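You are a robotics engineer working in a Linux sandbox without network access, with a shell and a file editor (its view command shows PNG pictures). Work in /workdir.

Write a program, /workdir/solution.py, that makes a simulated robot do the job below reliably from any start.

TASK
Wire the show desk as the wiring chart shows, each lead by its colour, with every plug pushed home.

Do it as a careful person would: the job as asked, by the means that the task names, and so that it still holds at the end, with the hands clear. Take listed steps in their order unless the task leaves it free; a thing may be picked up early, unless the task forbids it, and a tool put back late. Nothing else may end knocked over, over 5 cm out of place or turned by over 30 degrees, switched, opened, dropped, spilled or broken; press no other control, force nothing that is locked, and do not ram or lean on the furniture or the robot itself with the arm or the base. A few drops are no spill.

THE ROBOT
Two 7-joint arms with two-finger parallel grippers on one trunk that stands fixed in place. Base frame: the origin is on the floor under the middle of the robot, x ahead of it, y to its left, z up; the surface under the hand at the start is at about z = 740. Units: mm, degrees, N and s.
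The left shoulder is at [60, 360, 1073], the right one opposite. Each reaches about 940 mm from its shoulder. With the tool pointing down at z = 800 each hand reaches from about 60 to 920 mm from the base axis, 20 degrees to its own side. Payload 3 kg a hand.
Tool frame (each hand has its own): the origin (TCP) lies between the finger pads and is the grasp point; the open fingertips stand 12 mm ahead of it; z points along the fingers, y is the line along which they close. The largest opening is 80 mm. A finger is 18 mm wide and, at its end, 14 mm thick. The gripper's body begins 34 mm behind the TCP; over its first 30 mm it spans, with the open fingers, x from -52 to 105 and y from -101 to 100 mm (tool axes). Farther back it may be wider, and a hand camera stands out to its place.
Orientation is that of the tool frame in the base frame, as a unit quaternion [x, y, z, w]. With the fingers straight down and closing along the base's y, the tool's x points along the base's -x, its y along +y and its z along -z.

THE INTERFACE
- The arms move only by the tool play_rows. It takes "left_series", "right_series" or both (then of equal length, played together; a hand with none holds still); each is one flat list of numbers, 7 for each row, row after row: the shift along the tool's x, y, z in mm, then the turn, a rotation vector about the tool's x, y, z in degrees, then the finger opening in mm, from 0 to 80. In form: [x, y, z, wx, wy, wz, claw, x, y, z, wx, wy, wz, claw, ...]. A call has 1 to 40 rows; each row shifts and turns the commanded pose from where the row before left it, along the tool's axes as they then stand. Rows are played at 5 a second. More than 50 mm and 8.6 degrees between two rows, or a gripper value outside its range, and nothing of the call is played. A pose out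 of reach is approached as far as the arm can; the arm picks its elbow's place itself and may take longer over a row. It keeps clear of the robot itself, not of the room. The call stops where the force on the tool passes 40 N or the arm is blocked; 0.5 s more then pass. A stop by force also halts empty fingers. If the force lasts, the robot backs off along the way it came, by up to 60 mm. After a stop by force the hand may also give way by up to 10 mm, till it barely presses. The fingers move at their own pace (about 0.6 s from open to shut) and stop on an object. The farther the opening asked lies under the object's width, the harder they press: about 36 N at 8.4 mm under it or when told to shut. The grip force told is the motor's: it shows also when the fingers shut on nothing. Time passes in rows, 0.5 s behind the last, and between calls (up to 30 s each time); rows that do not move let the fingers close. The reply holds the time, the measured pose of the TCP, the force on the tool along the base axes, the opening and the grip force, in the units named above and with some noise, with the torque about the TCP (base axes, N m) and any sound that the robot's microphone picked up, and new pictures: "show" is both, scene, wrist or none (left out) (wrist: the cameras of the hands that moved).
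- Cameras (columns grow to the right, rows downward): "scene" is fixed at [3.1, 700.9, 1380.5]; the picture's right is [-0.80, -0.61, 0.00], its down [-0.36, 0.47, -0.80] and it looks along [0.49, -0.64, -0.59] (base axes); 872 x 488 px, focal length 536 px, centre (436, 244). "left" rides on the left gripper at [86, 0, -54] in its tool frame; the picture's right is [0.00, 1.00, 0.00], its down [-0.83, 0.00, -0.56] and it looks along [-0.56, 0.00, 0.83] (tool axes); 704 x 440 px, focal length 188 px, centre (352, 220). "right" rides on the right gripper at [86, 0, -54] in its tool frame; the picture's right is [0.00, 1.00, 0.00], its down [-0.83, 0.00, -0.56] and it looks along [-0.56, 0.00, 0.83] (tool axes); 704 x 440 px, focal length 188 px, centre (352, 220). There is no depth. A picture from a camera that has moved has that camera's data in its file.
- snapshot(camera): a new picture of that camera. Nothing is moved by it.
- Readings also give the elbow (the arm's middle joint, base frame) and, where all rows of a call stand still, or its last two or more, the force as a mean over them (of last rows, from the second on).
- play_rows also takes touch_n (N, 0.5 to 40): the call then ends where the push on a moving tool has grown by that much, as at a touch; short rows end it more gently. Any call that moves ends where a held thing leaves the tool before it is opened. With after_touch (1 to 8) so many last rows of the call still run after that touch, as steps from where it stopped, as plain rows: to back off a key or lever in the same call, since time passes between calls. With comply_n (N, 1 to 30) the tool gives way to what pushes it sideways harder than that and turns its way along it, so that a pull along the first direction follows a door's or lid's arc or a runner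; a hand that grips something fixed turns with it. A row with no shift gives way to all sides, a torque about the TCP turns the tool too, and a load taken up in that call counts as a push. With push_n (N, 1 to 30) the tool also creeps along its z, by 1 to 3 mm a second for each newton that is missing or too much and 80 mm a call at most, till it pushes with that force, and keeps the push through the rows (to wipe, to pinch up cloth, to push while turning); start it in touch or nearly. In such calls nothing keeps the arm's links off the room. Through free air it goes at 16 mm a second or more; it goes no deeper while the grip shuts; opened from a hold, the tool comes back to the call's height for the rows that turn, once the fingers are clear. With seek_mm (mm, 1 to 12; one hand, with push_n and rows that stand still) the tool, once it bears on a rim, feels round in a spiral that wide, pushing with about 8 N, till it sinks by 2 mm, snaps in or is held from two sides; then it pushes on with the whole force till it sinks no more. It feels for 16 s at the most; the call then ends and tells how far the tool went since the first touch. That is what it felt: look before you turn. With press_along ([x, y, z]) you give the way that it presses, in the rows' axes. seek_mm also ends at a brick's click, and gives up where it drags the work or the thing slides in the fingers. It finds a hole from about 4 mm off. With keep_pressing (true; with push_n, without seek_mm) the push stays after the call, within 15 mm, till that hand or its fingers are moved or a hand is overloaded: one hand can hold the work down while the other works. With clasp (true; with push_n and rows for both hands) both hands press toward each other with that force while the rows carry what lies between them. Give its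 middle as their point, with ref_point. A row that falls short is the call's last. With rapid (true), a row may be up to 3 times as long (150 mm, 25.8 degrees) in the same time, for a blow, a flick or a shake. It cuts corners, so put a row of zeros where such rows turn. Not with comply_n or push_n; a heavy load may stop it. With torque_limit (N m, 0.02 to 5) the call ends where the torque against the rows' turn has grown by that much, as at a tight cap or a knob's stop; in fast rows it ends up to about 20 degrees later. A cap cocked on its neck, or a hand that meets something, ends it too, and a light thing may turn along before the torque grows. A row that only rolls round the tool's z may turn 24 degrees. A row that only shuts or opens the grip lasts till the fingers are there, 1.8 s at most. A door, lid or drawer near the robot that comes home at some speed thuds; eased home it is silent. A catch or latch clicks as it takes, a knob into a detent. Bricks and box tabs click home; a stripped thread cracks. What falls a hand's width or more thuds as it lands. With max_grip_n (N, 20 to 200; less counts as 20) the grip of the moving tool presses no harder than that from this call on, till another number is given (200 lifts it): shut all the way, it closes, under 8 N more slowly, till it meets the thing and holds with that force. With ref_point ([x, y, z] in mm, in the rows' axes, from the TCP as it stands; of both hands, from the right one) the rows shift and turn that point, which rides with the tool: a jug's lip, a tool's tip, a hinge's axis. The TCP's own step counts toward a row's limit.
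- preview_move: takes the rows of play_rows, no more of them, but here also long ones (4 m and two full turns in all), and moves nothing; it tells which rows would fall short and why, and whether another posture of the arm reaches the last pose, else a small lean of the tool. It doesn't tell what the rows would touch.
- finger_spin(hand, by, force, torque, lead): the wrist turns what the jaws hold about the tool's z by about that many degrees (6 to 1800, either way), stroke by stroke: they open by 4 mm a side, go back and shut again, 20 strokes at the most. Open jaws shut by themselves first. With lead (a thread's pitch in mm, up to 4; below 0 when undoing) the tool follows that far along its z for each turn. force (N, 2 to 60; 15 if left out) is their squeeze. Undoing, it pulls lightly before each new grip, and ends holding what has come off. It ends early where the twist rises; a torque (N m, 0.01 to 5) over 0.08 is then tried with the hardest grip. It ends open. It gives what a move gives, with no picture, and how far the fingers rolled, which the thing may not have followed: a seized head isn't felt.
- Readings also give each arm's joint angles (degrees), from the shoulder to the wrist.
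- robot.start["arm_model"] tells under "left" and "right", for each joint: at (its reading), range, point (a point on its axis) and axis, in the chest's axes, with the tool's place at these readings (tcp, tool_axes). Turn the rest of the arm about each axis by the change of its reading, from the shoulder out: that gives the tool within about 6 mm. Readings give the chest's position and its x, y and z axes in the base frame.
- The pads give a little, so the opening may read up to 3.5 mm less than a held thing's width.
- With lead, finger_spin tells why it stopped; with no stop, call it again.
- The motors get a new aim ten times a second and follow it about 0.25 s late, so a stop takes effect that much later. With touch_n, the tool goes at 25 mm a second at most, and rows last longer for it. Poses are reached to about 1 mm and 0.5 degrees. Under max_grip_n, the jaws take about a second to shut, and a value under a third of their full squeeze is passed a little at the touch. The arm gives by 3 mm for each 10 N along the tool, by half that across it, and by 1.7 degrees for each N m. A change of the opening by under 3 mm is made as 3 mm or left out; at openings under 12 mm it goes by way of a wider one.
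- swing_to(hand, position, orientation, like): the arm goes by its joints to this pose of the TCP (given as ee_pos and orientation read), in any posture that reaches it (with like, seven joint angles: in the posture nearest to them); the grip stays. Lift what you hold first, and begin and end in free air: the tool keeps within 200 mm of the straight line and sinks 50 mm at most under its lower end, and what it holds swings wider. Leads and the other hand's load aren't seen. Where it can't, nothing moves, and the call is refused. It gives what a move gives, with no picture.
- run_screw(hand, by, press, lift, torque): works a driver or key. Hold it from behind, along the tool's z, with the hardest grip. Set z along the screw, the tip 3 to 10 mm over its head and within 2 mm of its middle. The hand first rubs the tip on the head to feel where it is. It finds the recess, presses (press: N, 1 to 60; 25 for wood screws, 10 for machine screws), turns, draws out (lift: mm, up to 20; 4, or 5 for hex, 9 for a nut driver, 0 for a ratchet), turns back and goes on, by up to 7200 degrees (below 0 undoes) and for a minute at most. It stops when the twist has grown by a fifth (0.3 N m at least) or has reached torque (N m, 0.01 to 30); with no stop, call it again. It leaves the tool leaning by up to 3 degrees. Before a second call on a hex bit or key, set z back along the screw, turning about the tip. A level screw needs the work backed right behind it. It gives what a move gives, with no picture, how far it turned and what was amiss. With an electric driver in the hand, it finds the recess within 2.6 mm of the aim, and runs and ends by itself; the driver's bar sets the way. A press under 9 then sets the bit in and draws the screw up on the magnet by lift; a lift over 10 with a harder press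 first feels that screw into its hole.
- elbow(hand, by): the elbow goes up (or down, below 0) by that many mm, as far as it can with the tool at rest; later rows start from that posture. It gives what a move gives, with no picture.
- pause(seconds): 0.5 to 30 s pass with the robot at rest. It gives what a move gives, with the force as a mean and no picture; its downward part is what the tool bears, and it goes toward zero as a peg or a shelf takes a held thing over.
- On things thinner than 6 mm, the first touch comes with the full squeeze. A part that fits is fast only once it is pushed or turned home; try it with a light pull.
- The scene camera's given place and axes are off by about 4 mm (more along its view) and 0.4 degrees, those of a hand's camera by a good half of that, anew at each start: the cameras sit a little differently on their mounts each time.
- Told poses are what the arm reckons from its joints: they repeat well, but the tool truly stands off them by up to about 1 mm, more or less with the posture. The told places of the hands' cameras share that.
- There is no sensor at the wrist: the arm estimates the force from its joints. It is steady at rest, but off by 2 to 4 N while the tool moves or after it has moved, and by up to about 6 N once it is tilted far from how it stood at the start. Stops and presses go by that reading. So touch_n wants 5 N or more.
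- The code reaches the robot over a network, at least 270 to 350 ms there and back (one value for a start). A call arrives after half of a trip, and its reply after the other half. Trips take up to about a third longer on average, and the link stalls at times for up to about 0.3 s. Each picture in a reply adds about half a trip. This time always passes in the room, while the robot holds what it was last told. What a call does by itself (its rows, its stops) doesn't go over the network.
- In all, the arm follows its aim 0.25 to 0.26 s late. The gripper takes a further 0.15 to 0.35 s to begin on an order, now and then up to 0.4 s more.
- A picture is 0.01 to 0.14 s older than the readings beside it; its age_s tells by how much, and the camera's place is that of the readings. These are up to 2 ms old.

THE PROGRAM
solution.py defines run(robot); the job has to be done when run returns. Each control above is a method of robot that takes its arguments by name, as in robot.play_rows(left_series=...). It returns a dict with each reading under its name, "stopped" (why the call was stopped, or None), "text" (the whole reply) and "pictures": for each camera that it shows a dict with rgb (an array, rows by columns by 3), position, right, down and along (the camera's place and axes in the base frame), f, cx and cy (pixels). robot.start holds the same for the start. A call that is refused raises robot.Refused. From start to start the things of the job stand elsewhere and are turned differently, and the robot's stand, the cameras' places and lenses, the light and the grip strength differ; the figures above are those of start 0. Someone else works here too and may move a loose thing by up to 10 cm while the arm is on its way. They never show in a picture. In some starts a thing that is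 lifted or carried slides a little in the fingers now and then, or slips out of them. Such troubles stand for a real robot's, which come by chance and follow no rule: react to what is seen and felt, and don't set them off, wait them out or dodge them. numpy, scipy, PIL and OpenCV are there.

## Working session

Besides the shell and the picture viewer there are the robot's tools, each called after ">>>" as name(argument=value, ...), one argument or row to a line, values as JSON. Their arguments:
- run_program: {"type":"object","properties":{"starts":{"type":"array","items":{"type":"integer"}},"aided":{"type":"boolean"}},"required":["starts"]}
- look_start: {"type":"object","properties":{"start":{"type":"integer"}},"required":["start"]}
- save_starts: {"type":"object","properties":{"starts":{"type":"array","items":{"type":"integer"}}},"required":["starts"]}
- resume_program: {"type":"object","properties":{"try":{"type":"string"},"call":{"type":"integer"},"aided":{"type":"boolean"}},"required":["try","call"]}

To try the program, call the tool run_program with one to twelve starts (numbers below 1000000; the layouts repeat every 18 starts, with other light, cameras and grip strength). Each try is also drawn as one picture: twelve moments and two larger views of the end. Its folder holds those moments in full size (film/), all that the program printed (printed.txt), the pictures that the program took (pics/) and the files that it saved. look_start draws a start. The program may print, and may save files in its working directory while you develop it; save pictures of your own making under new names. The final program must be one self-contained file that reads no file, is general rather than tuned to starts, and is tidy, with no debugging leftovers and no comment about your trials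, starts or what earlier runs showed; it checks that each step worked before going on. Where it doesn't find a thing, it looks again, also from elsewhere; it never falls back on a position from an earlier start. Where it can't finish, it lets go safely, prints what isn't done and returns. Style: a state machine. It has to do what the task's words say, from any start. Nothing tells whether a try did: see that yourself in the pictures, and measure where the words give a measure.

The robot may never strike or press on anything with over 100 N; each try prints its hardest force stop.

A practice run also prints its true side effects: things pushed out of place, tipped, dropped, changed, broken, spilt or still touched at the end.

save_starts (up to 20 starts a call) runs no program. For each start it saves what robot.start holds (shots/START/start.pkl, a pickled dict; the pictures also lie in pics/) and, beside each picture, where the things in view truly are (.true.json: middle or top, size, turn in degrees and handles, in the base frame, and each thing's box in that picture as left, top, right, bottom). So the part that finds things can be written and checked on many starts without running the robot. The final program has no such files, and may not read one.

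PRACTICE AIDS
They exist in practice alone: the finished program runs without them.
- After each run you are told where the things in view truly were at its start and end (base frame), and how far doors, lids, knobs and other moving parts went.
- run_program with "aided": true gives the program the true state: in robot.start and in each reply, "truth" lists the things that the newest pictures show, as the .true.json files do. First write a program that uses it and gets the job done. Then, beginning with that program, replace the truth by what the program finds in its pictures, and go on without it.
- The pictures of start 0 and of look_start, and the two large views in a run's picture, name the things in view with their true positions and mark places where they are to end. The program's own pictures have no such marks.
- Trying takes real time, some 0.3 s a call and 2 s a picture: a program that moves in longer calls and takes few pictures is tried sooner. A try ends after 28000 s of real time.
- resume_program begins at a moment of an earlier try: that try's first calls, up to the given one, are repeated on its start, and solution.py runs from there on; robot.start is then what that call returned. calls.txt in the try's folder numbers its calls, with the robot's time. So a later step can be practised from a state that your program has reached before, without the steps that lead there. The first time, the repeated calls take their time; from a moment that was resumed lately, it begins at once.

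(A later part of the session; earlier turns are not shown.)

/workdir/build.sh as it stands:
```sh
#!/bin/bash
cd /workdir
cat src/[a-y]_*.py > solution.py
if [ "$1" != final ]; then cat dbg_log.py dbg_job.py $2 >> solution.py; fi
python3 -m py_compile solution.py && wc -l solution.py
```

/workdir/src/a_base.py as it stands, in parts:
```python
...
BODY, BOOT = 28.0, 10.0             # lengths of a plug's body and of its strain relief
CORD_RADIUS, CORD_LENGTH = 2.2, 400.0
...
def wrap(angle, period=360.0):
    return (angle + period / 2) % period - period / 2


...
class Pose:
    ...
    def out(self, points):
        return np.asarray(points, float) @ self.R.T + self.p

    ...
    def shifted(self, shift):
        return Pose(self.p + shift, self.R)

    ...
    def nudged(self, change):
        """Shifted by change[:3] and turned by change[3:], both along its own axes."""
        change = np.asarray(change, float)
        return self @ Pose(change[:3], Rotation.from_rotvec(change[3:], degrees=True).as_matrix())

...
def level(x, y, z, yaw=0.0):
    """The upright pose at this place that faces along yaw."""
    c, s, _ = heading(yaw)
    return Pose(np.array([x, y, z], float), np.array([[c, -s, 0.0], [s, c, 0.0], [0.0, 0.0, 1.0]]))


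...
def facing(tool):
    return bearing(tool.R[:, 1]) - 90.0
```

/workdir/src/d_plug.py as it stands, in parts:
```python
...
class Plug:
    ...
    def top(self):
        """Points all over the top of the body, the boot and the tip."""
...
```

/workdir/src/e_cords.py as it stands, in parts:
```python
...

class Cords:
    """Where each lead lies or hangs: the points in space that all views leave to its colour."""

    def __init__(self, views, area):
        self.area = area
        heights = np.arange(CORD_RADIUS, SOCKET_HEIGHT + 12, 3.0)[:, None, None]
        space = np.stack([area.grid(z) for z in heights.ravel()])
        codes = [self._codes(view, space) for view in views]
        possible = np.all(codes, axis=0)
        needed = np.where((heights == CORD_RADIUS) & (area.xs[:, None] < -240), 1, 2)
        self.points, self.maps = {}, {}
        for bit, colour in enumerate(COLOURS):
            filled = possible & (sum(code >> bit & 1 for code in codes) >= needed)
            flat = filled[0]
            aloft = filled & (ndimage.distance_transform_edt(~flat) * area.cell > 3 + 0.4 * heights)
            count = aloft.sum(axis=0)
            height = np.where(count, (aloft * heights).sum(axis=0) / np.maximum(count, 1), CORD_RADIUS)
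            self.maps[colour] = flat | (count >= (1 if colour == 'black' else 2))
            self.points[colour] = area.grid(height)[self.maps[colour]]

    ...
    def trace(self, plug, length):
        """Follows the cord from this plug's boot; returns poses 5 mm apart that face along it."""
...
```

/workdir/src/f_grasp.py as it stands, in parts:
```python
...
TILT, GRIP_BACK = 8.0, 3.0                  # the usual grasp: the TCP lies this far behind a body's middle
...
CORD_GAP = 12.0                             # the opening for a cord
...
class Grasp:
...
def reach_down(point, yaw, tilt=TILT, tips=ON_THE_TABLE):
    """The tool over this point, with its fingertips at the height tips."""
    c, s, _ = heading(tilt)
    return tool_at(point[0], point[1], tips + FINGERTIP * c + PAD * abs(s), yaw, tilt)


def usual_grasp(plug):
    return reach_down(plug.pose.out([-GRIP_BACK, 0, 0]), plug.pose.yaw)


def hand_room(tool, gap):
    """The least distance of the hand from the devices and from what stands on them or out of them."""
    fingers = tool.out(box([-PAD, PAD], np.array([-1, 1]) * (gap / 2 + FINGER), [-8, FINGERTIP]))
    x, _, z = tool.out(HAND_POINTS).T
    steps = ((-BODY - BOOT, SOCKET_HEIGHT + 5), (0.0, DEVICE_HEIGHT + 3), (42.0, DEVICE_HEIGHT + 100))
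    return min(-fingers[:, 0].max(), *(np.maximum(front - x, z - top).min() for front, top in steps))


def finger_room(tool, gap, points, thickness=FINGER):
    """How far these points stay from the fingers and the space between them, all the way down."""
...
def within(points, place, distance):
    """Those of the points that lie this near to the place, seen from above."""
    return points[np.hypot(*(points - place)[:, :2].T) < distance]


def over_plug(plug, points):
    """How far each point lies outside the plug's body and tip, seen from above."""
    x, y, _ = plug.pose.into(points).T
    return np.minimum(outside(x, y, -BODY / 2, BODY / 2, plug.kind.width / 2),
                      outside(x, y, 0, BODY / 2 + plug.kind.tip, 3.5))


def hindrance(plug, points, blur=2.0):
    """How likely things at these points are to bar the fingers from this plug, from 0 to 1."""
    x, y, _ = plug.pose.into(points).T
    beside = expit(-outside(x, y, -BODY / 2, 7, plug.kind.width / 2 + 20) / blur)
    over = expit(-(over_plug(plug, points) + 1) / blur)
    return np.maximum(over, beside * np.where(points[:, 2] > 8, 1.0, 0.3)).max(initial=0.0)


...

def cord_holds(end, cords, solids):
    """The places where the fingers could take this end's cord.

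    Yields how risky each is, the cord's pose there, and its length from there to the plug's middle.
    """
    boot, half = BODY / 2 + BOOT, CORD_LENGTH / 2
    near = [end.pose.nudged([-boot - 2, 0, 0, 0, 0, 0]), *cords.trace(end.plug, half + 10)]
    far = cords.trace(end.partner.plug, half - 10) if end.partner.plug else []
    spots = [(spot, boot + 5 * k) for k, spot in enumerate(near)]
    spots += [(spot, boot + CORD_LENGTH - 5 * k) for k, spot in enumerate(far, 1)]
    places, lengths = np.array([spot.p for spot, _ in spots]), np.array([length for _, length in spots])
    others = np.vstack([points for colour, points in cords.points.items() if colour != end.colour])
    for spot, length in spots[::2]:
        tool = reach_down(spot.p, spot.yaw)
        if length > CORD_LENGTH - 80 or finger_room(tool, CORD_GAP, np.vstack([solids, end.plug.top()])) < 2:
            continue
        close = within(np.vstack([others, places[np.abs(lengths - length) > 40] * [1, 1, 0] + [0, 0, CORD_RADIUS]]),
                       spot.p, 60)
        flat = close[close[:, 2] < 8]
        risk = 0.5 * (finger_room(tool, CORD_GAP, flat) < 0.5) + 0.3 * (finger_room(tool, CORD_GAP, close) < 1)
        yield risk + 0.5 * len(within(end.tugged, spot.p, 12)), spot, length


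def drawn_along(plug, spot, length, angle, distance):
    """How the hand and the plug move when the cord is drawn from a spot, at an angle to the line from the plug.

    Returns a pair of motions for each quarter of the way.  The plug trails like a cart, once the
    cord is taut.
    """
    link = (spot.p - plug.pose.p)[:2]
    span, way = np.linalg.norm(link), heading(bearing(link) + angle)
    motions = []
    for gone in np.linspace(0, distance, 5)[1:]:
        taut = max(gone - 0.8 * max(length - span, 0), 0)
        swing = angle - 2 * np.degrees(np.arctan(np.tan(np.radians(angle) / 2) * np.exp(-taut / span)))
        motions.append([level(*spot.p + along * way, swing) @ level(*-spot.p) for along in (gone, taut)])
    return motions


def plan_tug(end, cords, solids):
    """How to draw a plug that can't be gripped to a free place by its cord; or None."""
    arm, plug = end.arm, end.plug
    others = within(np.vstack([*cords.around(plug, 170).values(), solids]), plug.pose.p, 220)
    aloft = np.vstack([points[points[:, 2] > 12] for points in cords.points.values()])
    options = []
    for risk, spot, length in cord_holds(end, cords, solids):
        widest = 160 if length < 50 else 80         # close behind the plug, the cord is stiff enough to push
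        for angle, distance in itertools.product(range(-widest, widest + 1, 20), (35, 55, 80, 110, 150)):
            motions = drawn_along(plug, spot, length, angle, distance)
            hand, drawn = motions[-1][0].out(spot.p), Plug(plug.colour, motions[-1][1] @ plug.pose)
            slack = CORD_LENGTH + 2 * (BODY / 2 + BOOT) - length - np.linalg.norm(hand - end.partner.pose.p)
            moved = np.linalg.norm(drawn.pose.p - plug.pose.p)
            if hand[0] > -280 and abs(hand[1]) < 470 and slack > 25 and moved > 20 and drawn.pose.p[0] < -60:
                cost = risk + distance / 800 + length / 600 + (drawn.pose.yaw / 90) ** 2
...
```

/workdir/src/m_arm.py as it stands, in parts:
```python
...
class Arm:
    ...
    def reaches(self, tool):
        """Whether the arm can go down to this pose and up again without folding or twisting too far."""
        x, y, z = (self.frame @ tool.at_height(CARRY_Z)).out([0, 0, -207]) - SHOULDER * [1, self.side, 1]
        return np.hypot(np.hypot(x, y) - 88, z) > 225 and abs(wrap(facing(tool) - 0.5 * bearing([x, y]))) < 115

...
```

View /workdir/v/a.png

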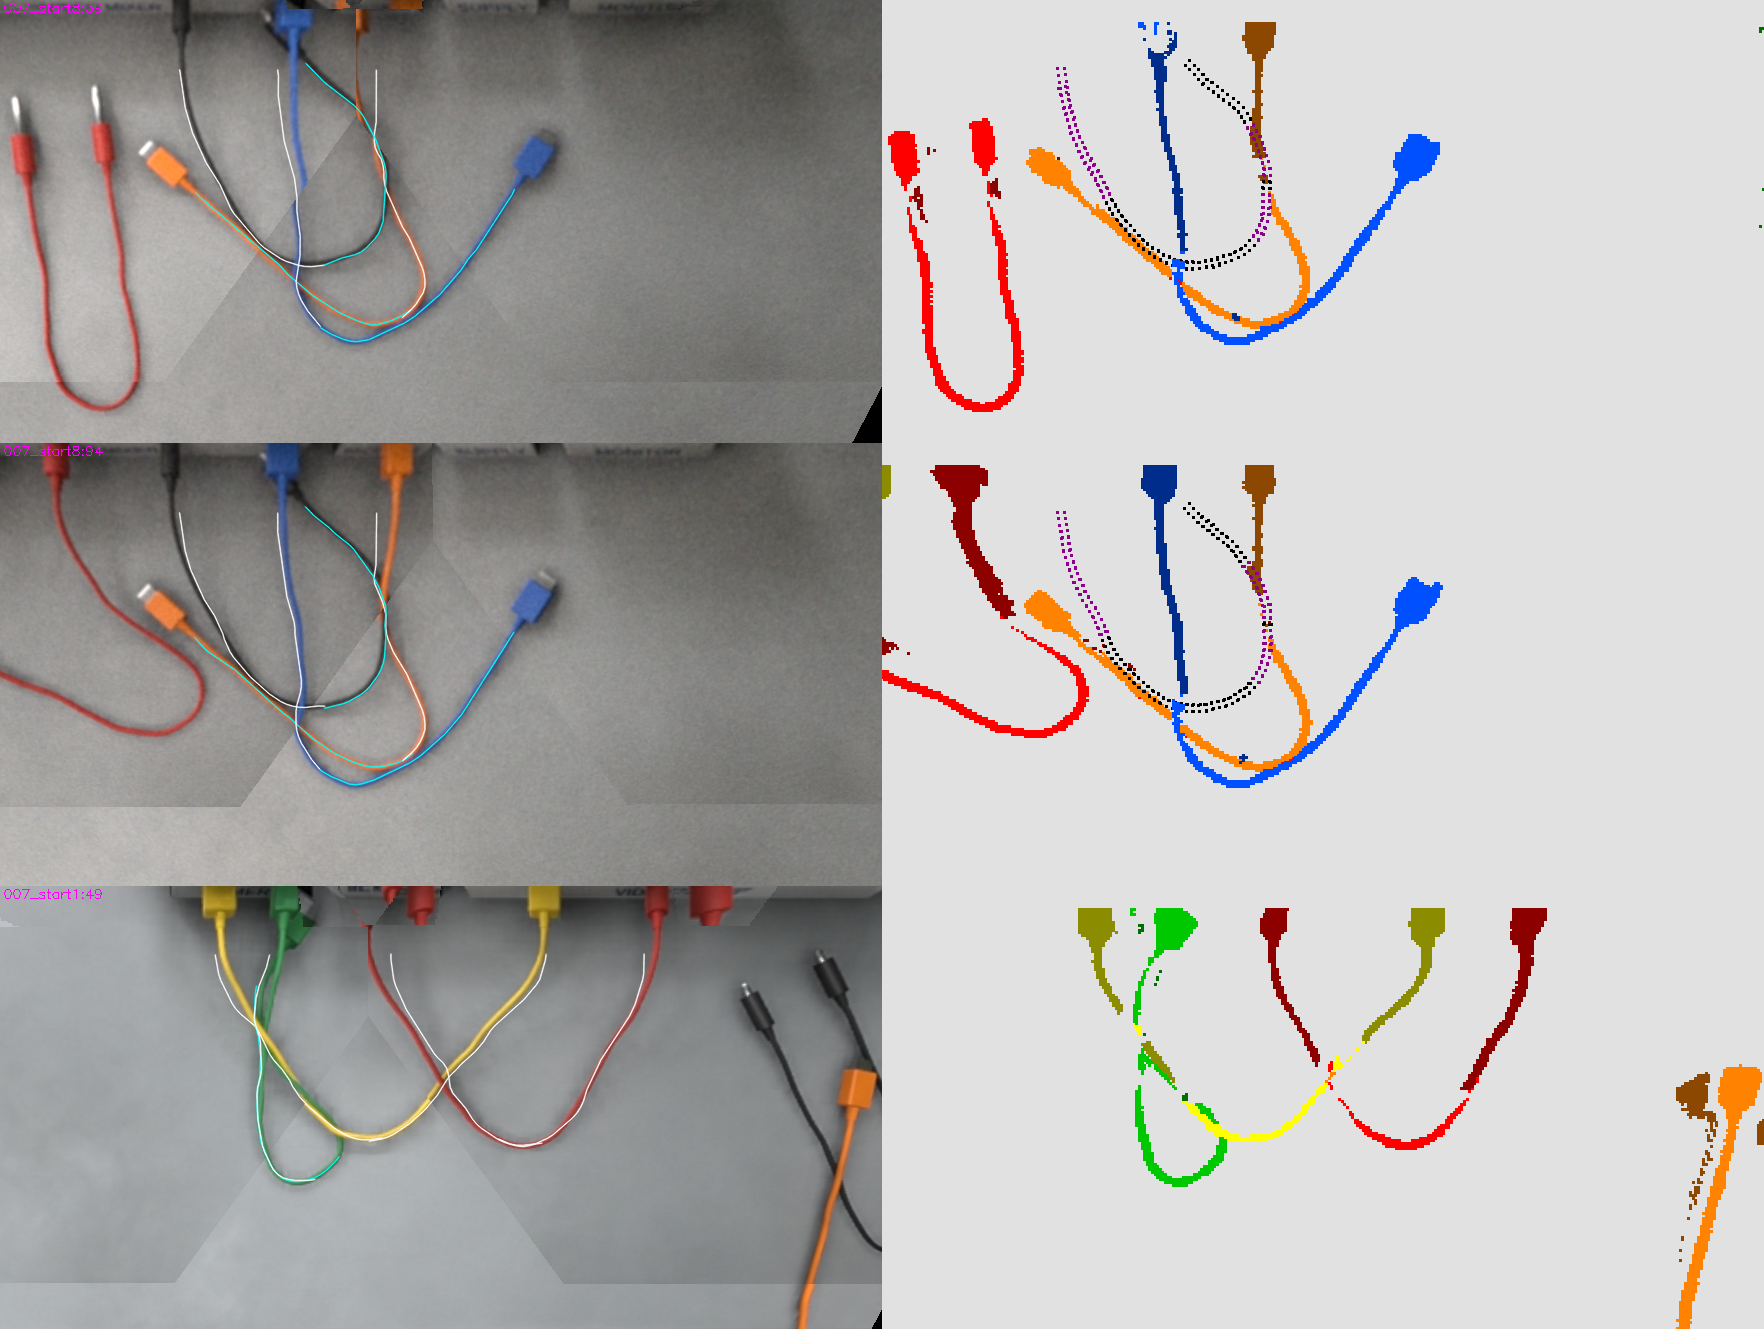

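```bash
cd /workdir && python3 - <<'E'
s=open('src/e_cords.py').read()
s=s.replace('''            self.maps[colour] = flat | (count >= (1 if colour == 'black' else 2))
''','''            self.maps[colour] = without_specks(flat | (count >= (1 if colour == 'black' else 2)))
''')
s=s.replace('''class Cords:
''','''def without_specks(mask):
    parts, _ = ndimage.label(ndimage.binary_dilation(mask, iterations=2))
    return mask & (np.bincount(parts.ravel(), mask.ravel()) >= 8)[parts]


class Cords:
''')
open('src/e_cords.py','w').write(s)

s=open('src/f_grasp.py').read()
a=s.index("def cord_holds"); b=s.index("def drawn_along")
s=s[:a]+'''def cord_holds(end, cords, solids):
    """The grasps in which the fingers could take this end's cord, each with the cord's length from there to the plug."""
    boot, half = BODY / 2 + BOOT, CORD_LENGTH / 2
    near = [end.pose.nudged([-boot - 2, 0, 0, 0, 0, 0]), *cords.trace(end.plug, half + 10)]
    far = cords.trace(end.partner.plug, half - 10) if end.partner.plug else []
    spots = [(spot, boot + 5 * k) for k, spot in enumerate(near)]
    spots += [(spot, boot + CORD_LENGTH - 5 * k) for k, spot in enumerate(far, 1)]
    own = np.array([[*spot.p[:2], CORD_RADIUS, length] for spot, length in spots])
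    others = np.vstack([points for colour, points in cords.points.items() if colour != end.colour])
    solids = np.vstack([solids, end.plug.top()])
    for spot, length in spots[::2]:
        close = within(np.vstack([others, own[np.abs(own[:, 3] - length) > 40, :3]]), spot.p, 60)
        holds = []
        for skew in (0, -18, 18, -36, 36):
            tool, gap = reach_down(spot.p, wrap(spot.yaw + skew, 180.0)), CORD_GAP + abs(skew) / 2.7
            if length < CORD_LENGTH - 80 and hand_room(tool, gap) > 5 and finger_room(tool, gap, solids) > 2:
                risk = 0.6 * (finger_room(tool, gap, close[close[:, 2] < 8]) < 0) + 0.4 * (finger_room(tool, gap, close) < 1)
                holds.append(Grasp(tool, gap, risk + abs(skew) / 200 + 0.5 * len(within(end.tugged, spot.p, 12))))
        if holds:
            yield min(holds, key=lambda hold: hold.cost), length


'''+s[b:]
s=s.replace("def drawn_along(plug, spot, length","def drawn_along(plug, spot, length").replace("link = (spot.p - plug.pose.p)[:2]","link = (spot - plug.pose.p)[:2]").replace("level(*spot.p + along * way, swing) @ level(*-spot.p)","level(*spot + along * way, swing) @ level(*-spot)")
a=s.index("    for risk, spot, length in cord_holds")
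s=s[:a]+'''    for hold, length in cord_holds(end, cords, solids):
        widest = 160 if length < 50 else 80         # close behind the plug, the cord is stiff enough to push
        for angle, distance in itertools.product(range(-widest, widest + 1, 20), (35, 55, 80, 110, 150)):
            motions = drawn_along(plug, hold.tool.p, length, angle, distance)
            hand, drawn = motions[-1][0].out(hold.tool.p), Plug(plug.colour, motions[-1][1] @ plug.pose)
            slack = CORD_LENGTH + 2 * (BODY / 2 + BOOT) - length - np.linalg.norm(hand - end.partner.pose.p)
            moved = np.linalg.norm(drawn.pose.p - plug.pose.p)
            if hand[0] > -280 and abs(hand[1]) < 470 and slack > 25 and moved > 20 and drawn.pose.p[0] < -60:
                cost = hold.cost + distance / 800 + length / 600 + (drawn.pose.yaw / 110) ** 2
                cost += 0.7 * hindrance(drawn, within(others, drawn.pose.p, 70), 5.0)
                options.append((cost + 0.5 * (hand_room(usual_grasp(drawn), 30) < 12), hold, motions))
    best = None
    for cost, hold, motions in sorted(options, key=lambda option: option[0]):
        if best and cost > best.cost:
            break
        for tilt, about in itertools.product((TILT, -10.0, -25.0), (0, 180)):
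            tool = reach_down(hold.tool.p, facing(hold.tool) + about, tilt)
            path = tuple((hand @ tool).shifted([0, 0, 7.0]) for hand, _ in motions)
            if all(arm.reaches(pose) and hand_room(pose, hold.gap) > 5 and finger_room(pose, CORD_GAP, solids) > 2
                   for pose in (tool, *path)):
                cost += 0.3 * any(finger_room(pose, 5.0, aloft) < 0 for pose in path)
                cost += 0.05 * sum((over_plug(Plug(plug.colour, motion @ plug.pose), others) < 0).any()
                                   for _, motion in motions)
                if best is None or cost < best.cost:
                    best = Grasp(tool, hold.gap, cost, path)
                break
    return best
'''
open('src/f_grasp.py','w').write(s)
E
python3 t_plan.py 007_start1:33 007_start1:49 007_start8:39 007_start7:48 007_start8:94 007_start7:40; ./build.sh
```

```text
007_start1:33 Rd:3.47/0.0 Ym:4.04/0.0 Gm:4.17/X 0.1s
  tug Gm (array([-80.6, 364.1,  14.3]), array([-158.3,  286.2,   21.3]), -20, 44, 8, np.float64(1.31)) 0.7s
007_start1:49 Gm:1.00/X 0.0s
  tug Gm (array([-92.4, 361.8,  14.6]), array([-236.5,  403.3,   21.6]), 6, 6, -10, np.float64(1.42)) 0.8s
007_start8:39 Kd:2.88/X Bd:3.06/0.0 Om:3.53/0.5 0.1s
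  tug Kd (array([-101.1, -172.1,   14.6]), array([-251. , -177.5,   21.6]), 20, -9, -10, np.float64(1.23)) 0.6s
007_start7:48 Gm:1.09/0.0 Rd:2.87/X Rm:3.27/X 0.0s
  tug Rm (array([-188. ,   62.3,   14.3]), array([-241.3,  158.6,   21.3]), -24, -61, 8, np.float64(1.5)) 0.7s
  tug Rd (array([-183. ,   63.7,   14.3]), array([-246. ,  113. ,   21.3]), -18, -51, 8, np.float64(1.5)) 0.7s
007_start8:94 Kd:3.17/X Bd:3.36/0.0 Om:3.53/0.5 0.1s
  tug Kd (array([ -91.8, -168.5,   14.3]), array([-199.5, -272.9,   21.3]), 36, 36, 8, np.float64(1.2)) 0.6s
007_start7:40 Yd:2.87/0.0 Gm:2.90/X Rm:5.85/X Rd:6.47/X 0.1s
  tug Gm (array([-96.4, 283. ,  14.3]), array([-173.3,  260.8,   21.3]), 51, 20, 8, np.float64(1.36)) 0.8s
  tug Rm (array([-191.4,   49.5,   14.3]), array([-279.6,  -16.3,   21.3]), -17, 20, 8, np.float64(1.29)) 0.6s
  tug Rd (array([-192.9,   64.1,   14.3]), array([-255.1,  114.5,   21.3]), 0, -30, 8, np.float64(1.38)) 0.6s
1472 solution.py
```

View /workdir/v/a.png

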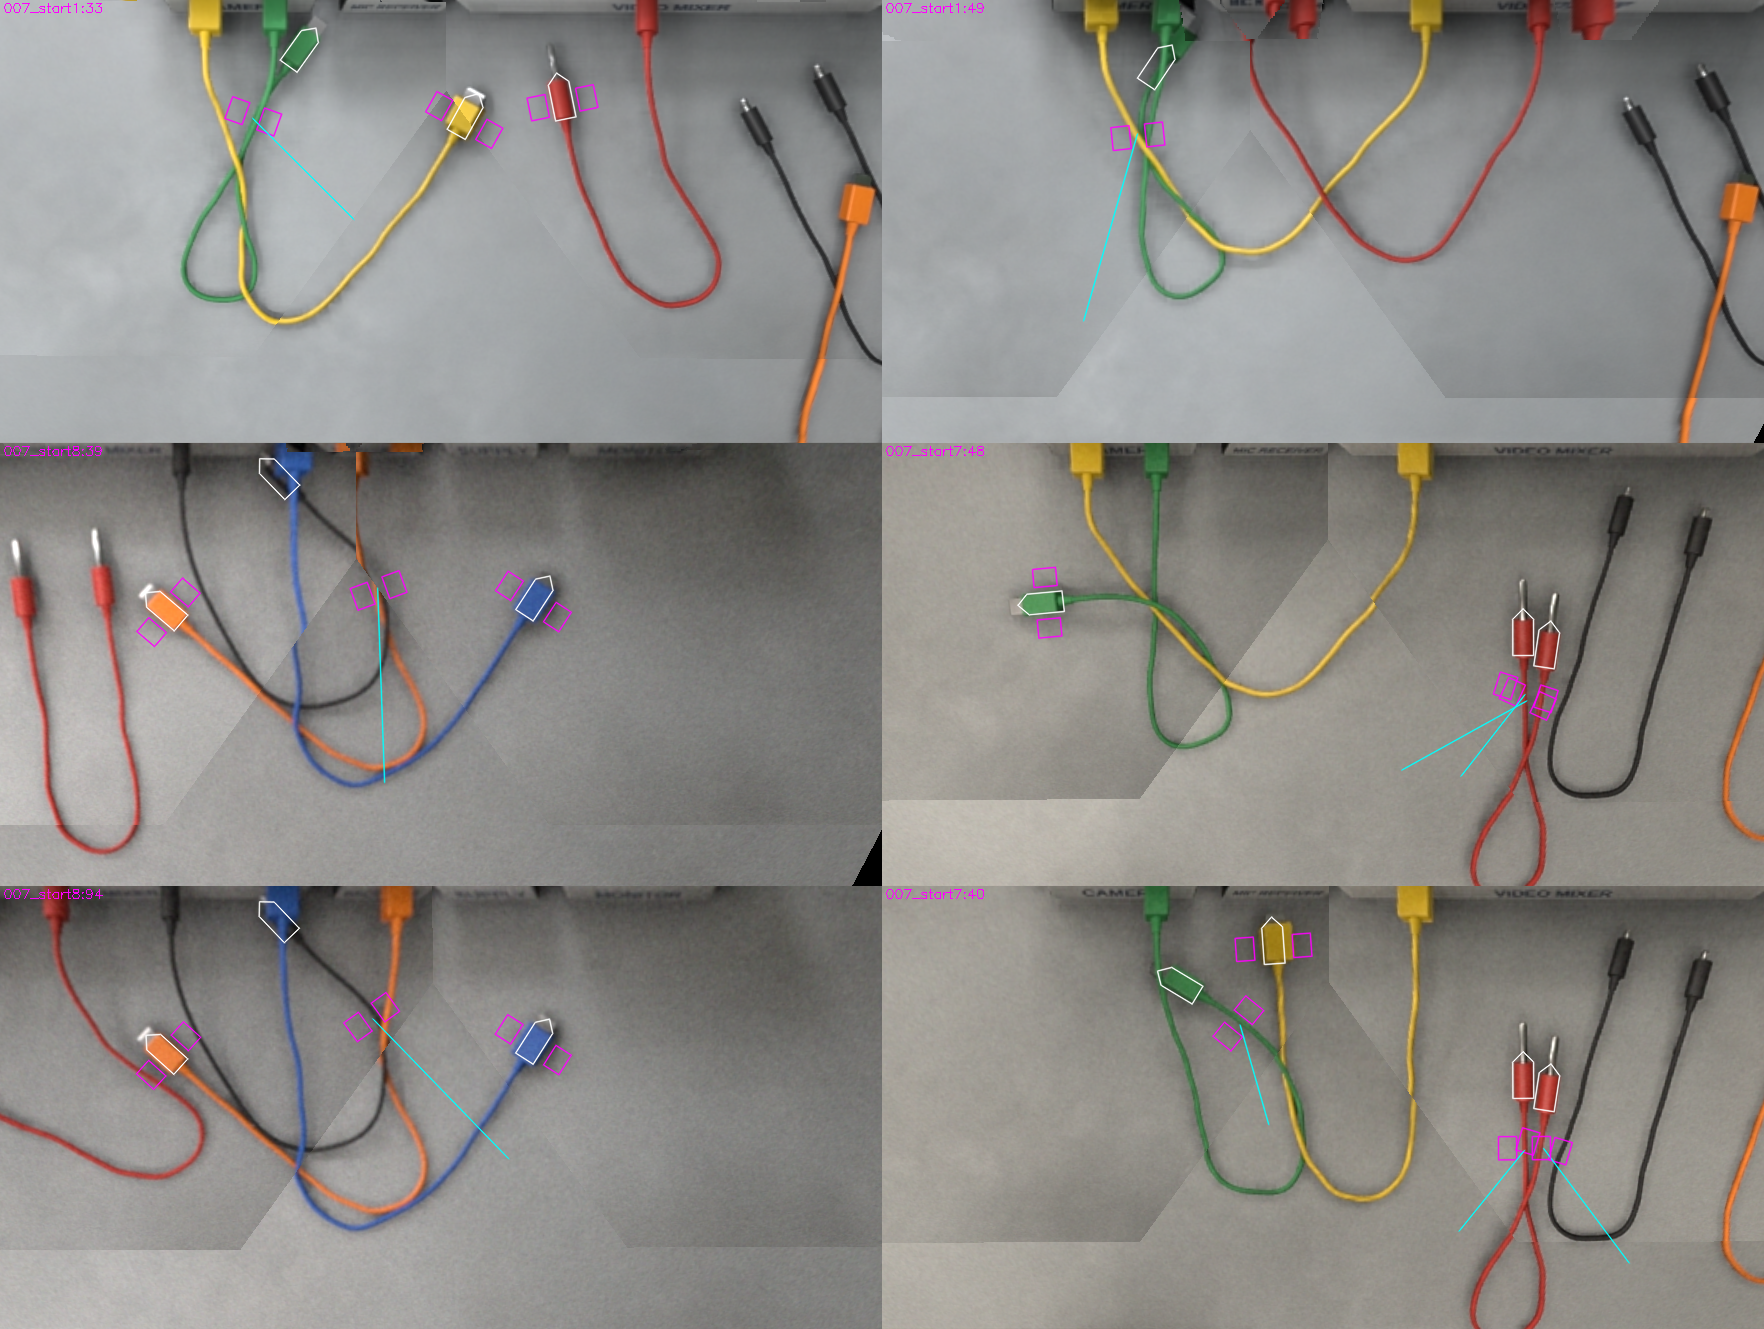

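```bash
cd /workdir && python3 - <<'E'
s=open('src/f_grasp.py').read()
s=s.replace('''                risk = 0.6 * (finger_room(tool, gap, close[close[:, 2] < 8]) < 0) + 0.4 * (finger_room(tool, gap, close) < 1)
''','''                risk = (0.6 * (finger_room(tool, gap, close) < 0.5) + 0.7 * (finger_room(tool, gap, flat) < -0.5)
                        + 1.0 * (finger_room(tool, gap, close, 1.0) < 0))
''').replace('''        holds = []
''','''        flat, holds = close[close[:, 2] < 8], []
''')
open('src/f_grasp.py','w').write(s)
E
python3 t_plan.py 007_start1:33 007_start1:49 007_start8:39 007_start7:48 007_start8:94 007_start7:40 | grep tug | sed 's/array//g'; ./build.sh
```

```text
  tug Gm (([-80.6, 364.1,  14.3]), ([-158.3,  286.2,   21.3]), -20, 44, 8, np.float64(2.61)) 0.7s
  tug Gm (([-92.4, 361.8,  14.6]), ([-236.5,  403.3,   21.6]), 6, 6, -10, np.float64(2.72)) 0.8s
  tug Kd (([-101.1, -172.1,   14.6]), ([-251. , -177.5,   21.6]), 20, -9, -10, np.float64(2.43)) 0.6s
  tug Rm (([-188. ,   62.3,   14.3]), ([-241.3,  158.6,   21.3]), -24, -61, 8, np.float64(2.8)) 0.7s
  tug Rd (([-183. ,   63.7,   14.3]), ([-246. ,  113. ,   21.3]), -18, -51, 8, np.float64(2.8)) 0.7s
  tug Kd (([ -91.8, -168.5,   14.3]), ([-199.5, -272.9,   21.3]), 36, 36, 8, np.float64(2.4)) 0.6s
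  tug Gm (([-96.4, 283. ,  14.3]), ([-173.3,  260.8,   21.3]), 51, 20, 8, np.float64(2.66)) 0.8s
  tug Rm (([-191.4,   49.5,   14.3]), ([-279.6,  -16.3,   21.3]), -17, 20, 8, np.float64(1.59)) 0.7s
  tug Rd (([-192.9,   64.1,   14.3]), ([-255.1,  114.5,   21.3]), 0, -30, 8, np.float64(1.68)) 0.7s
1473 solution.py
```

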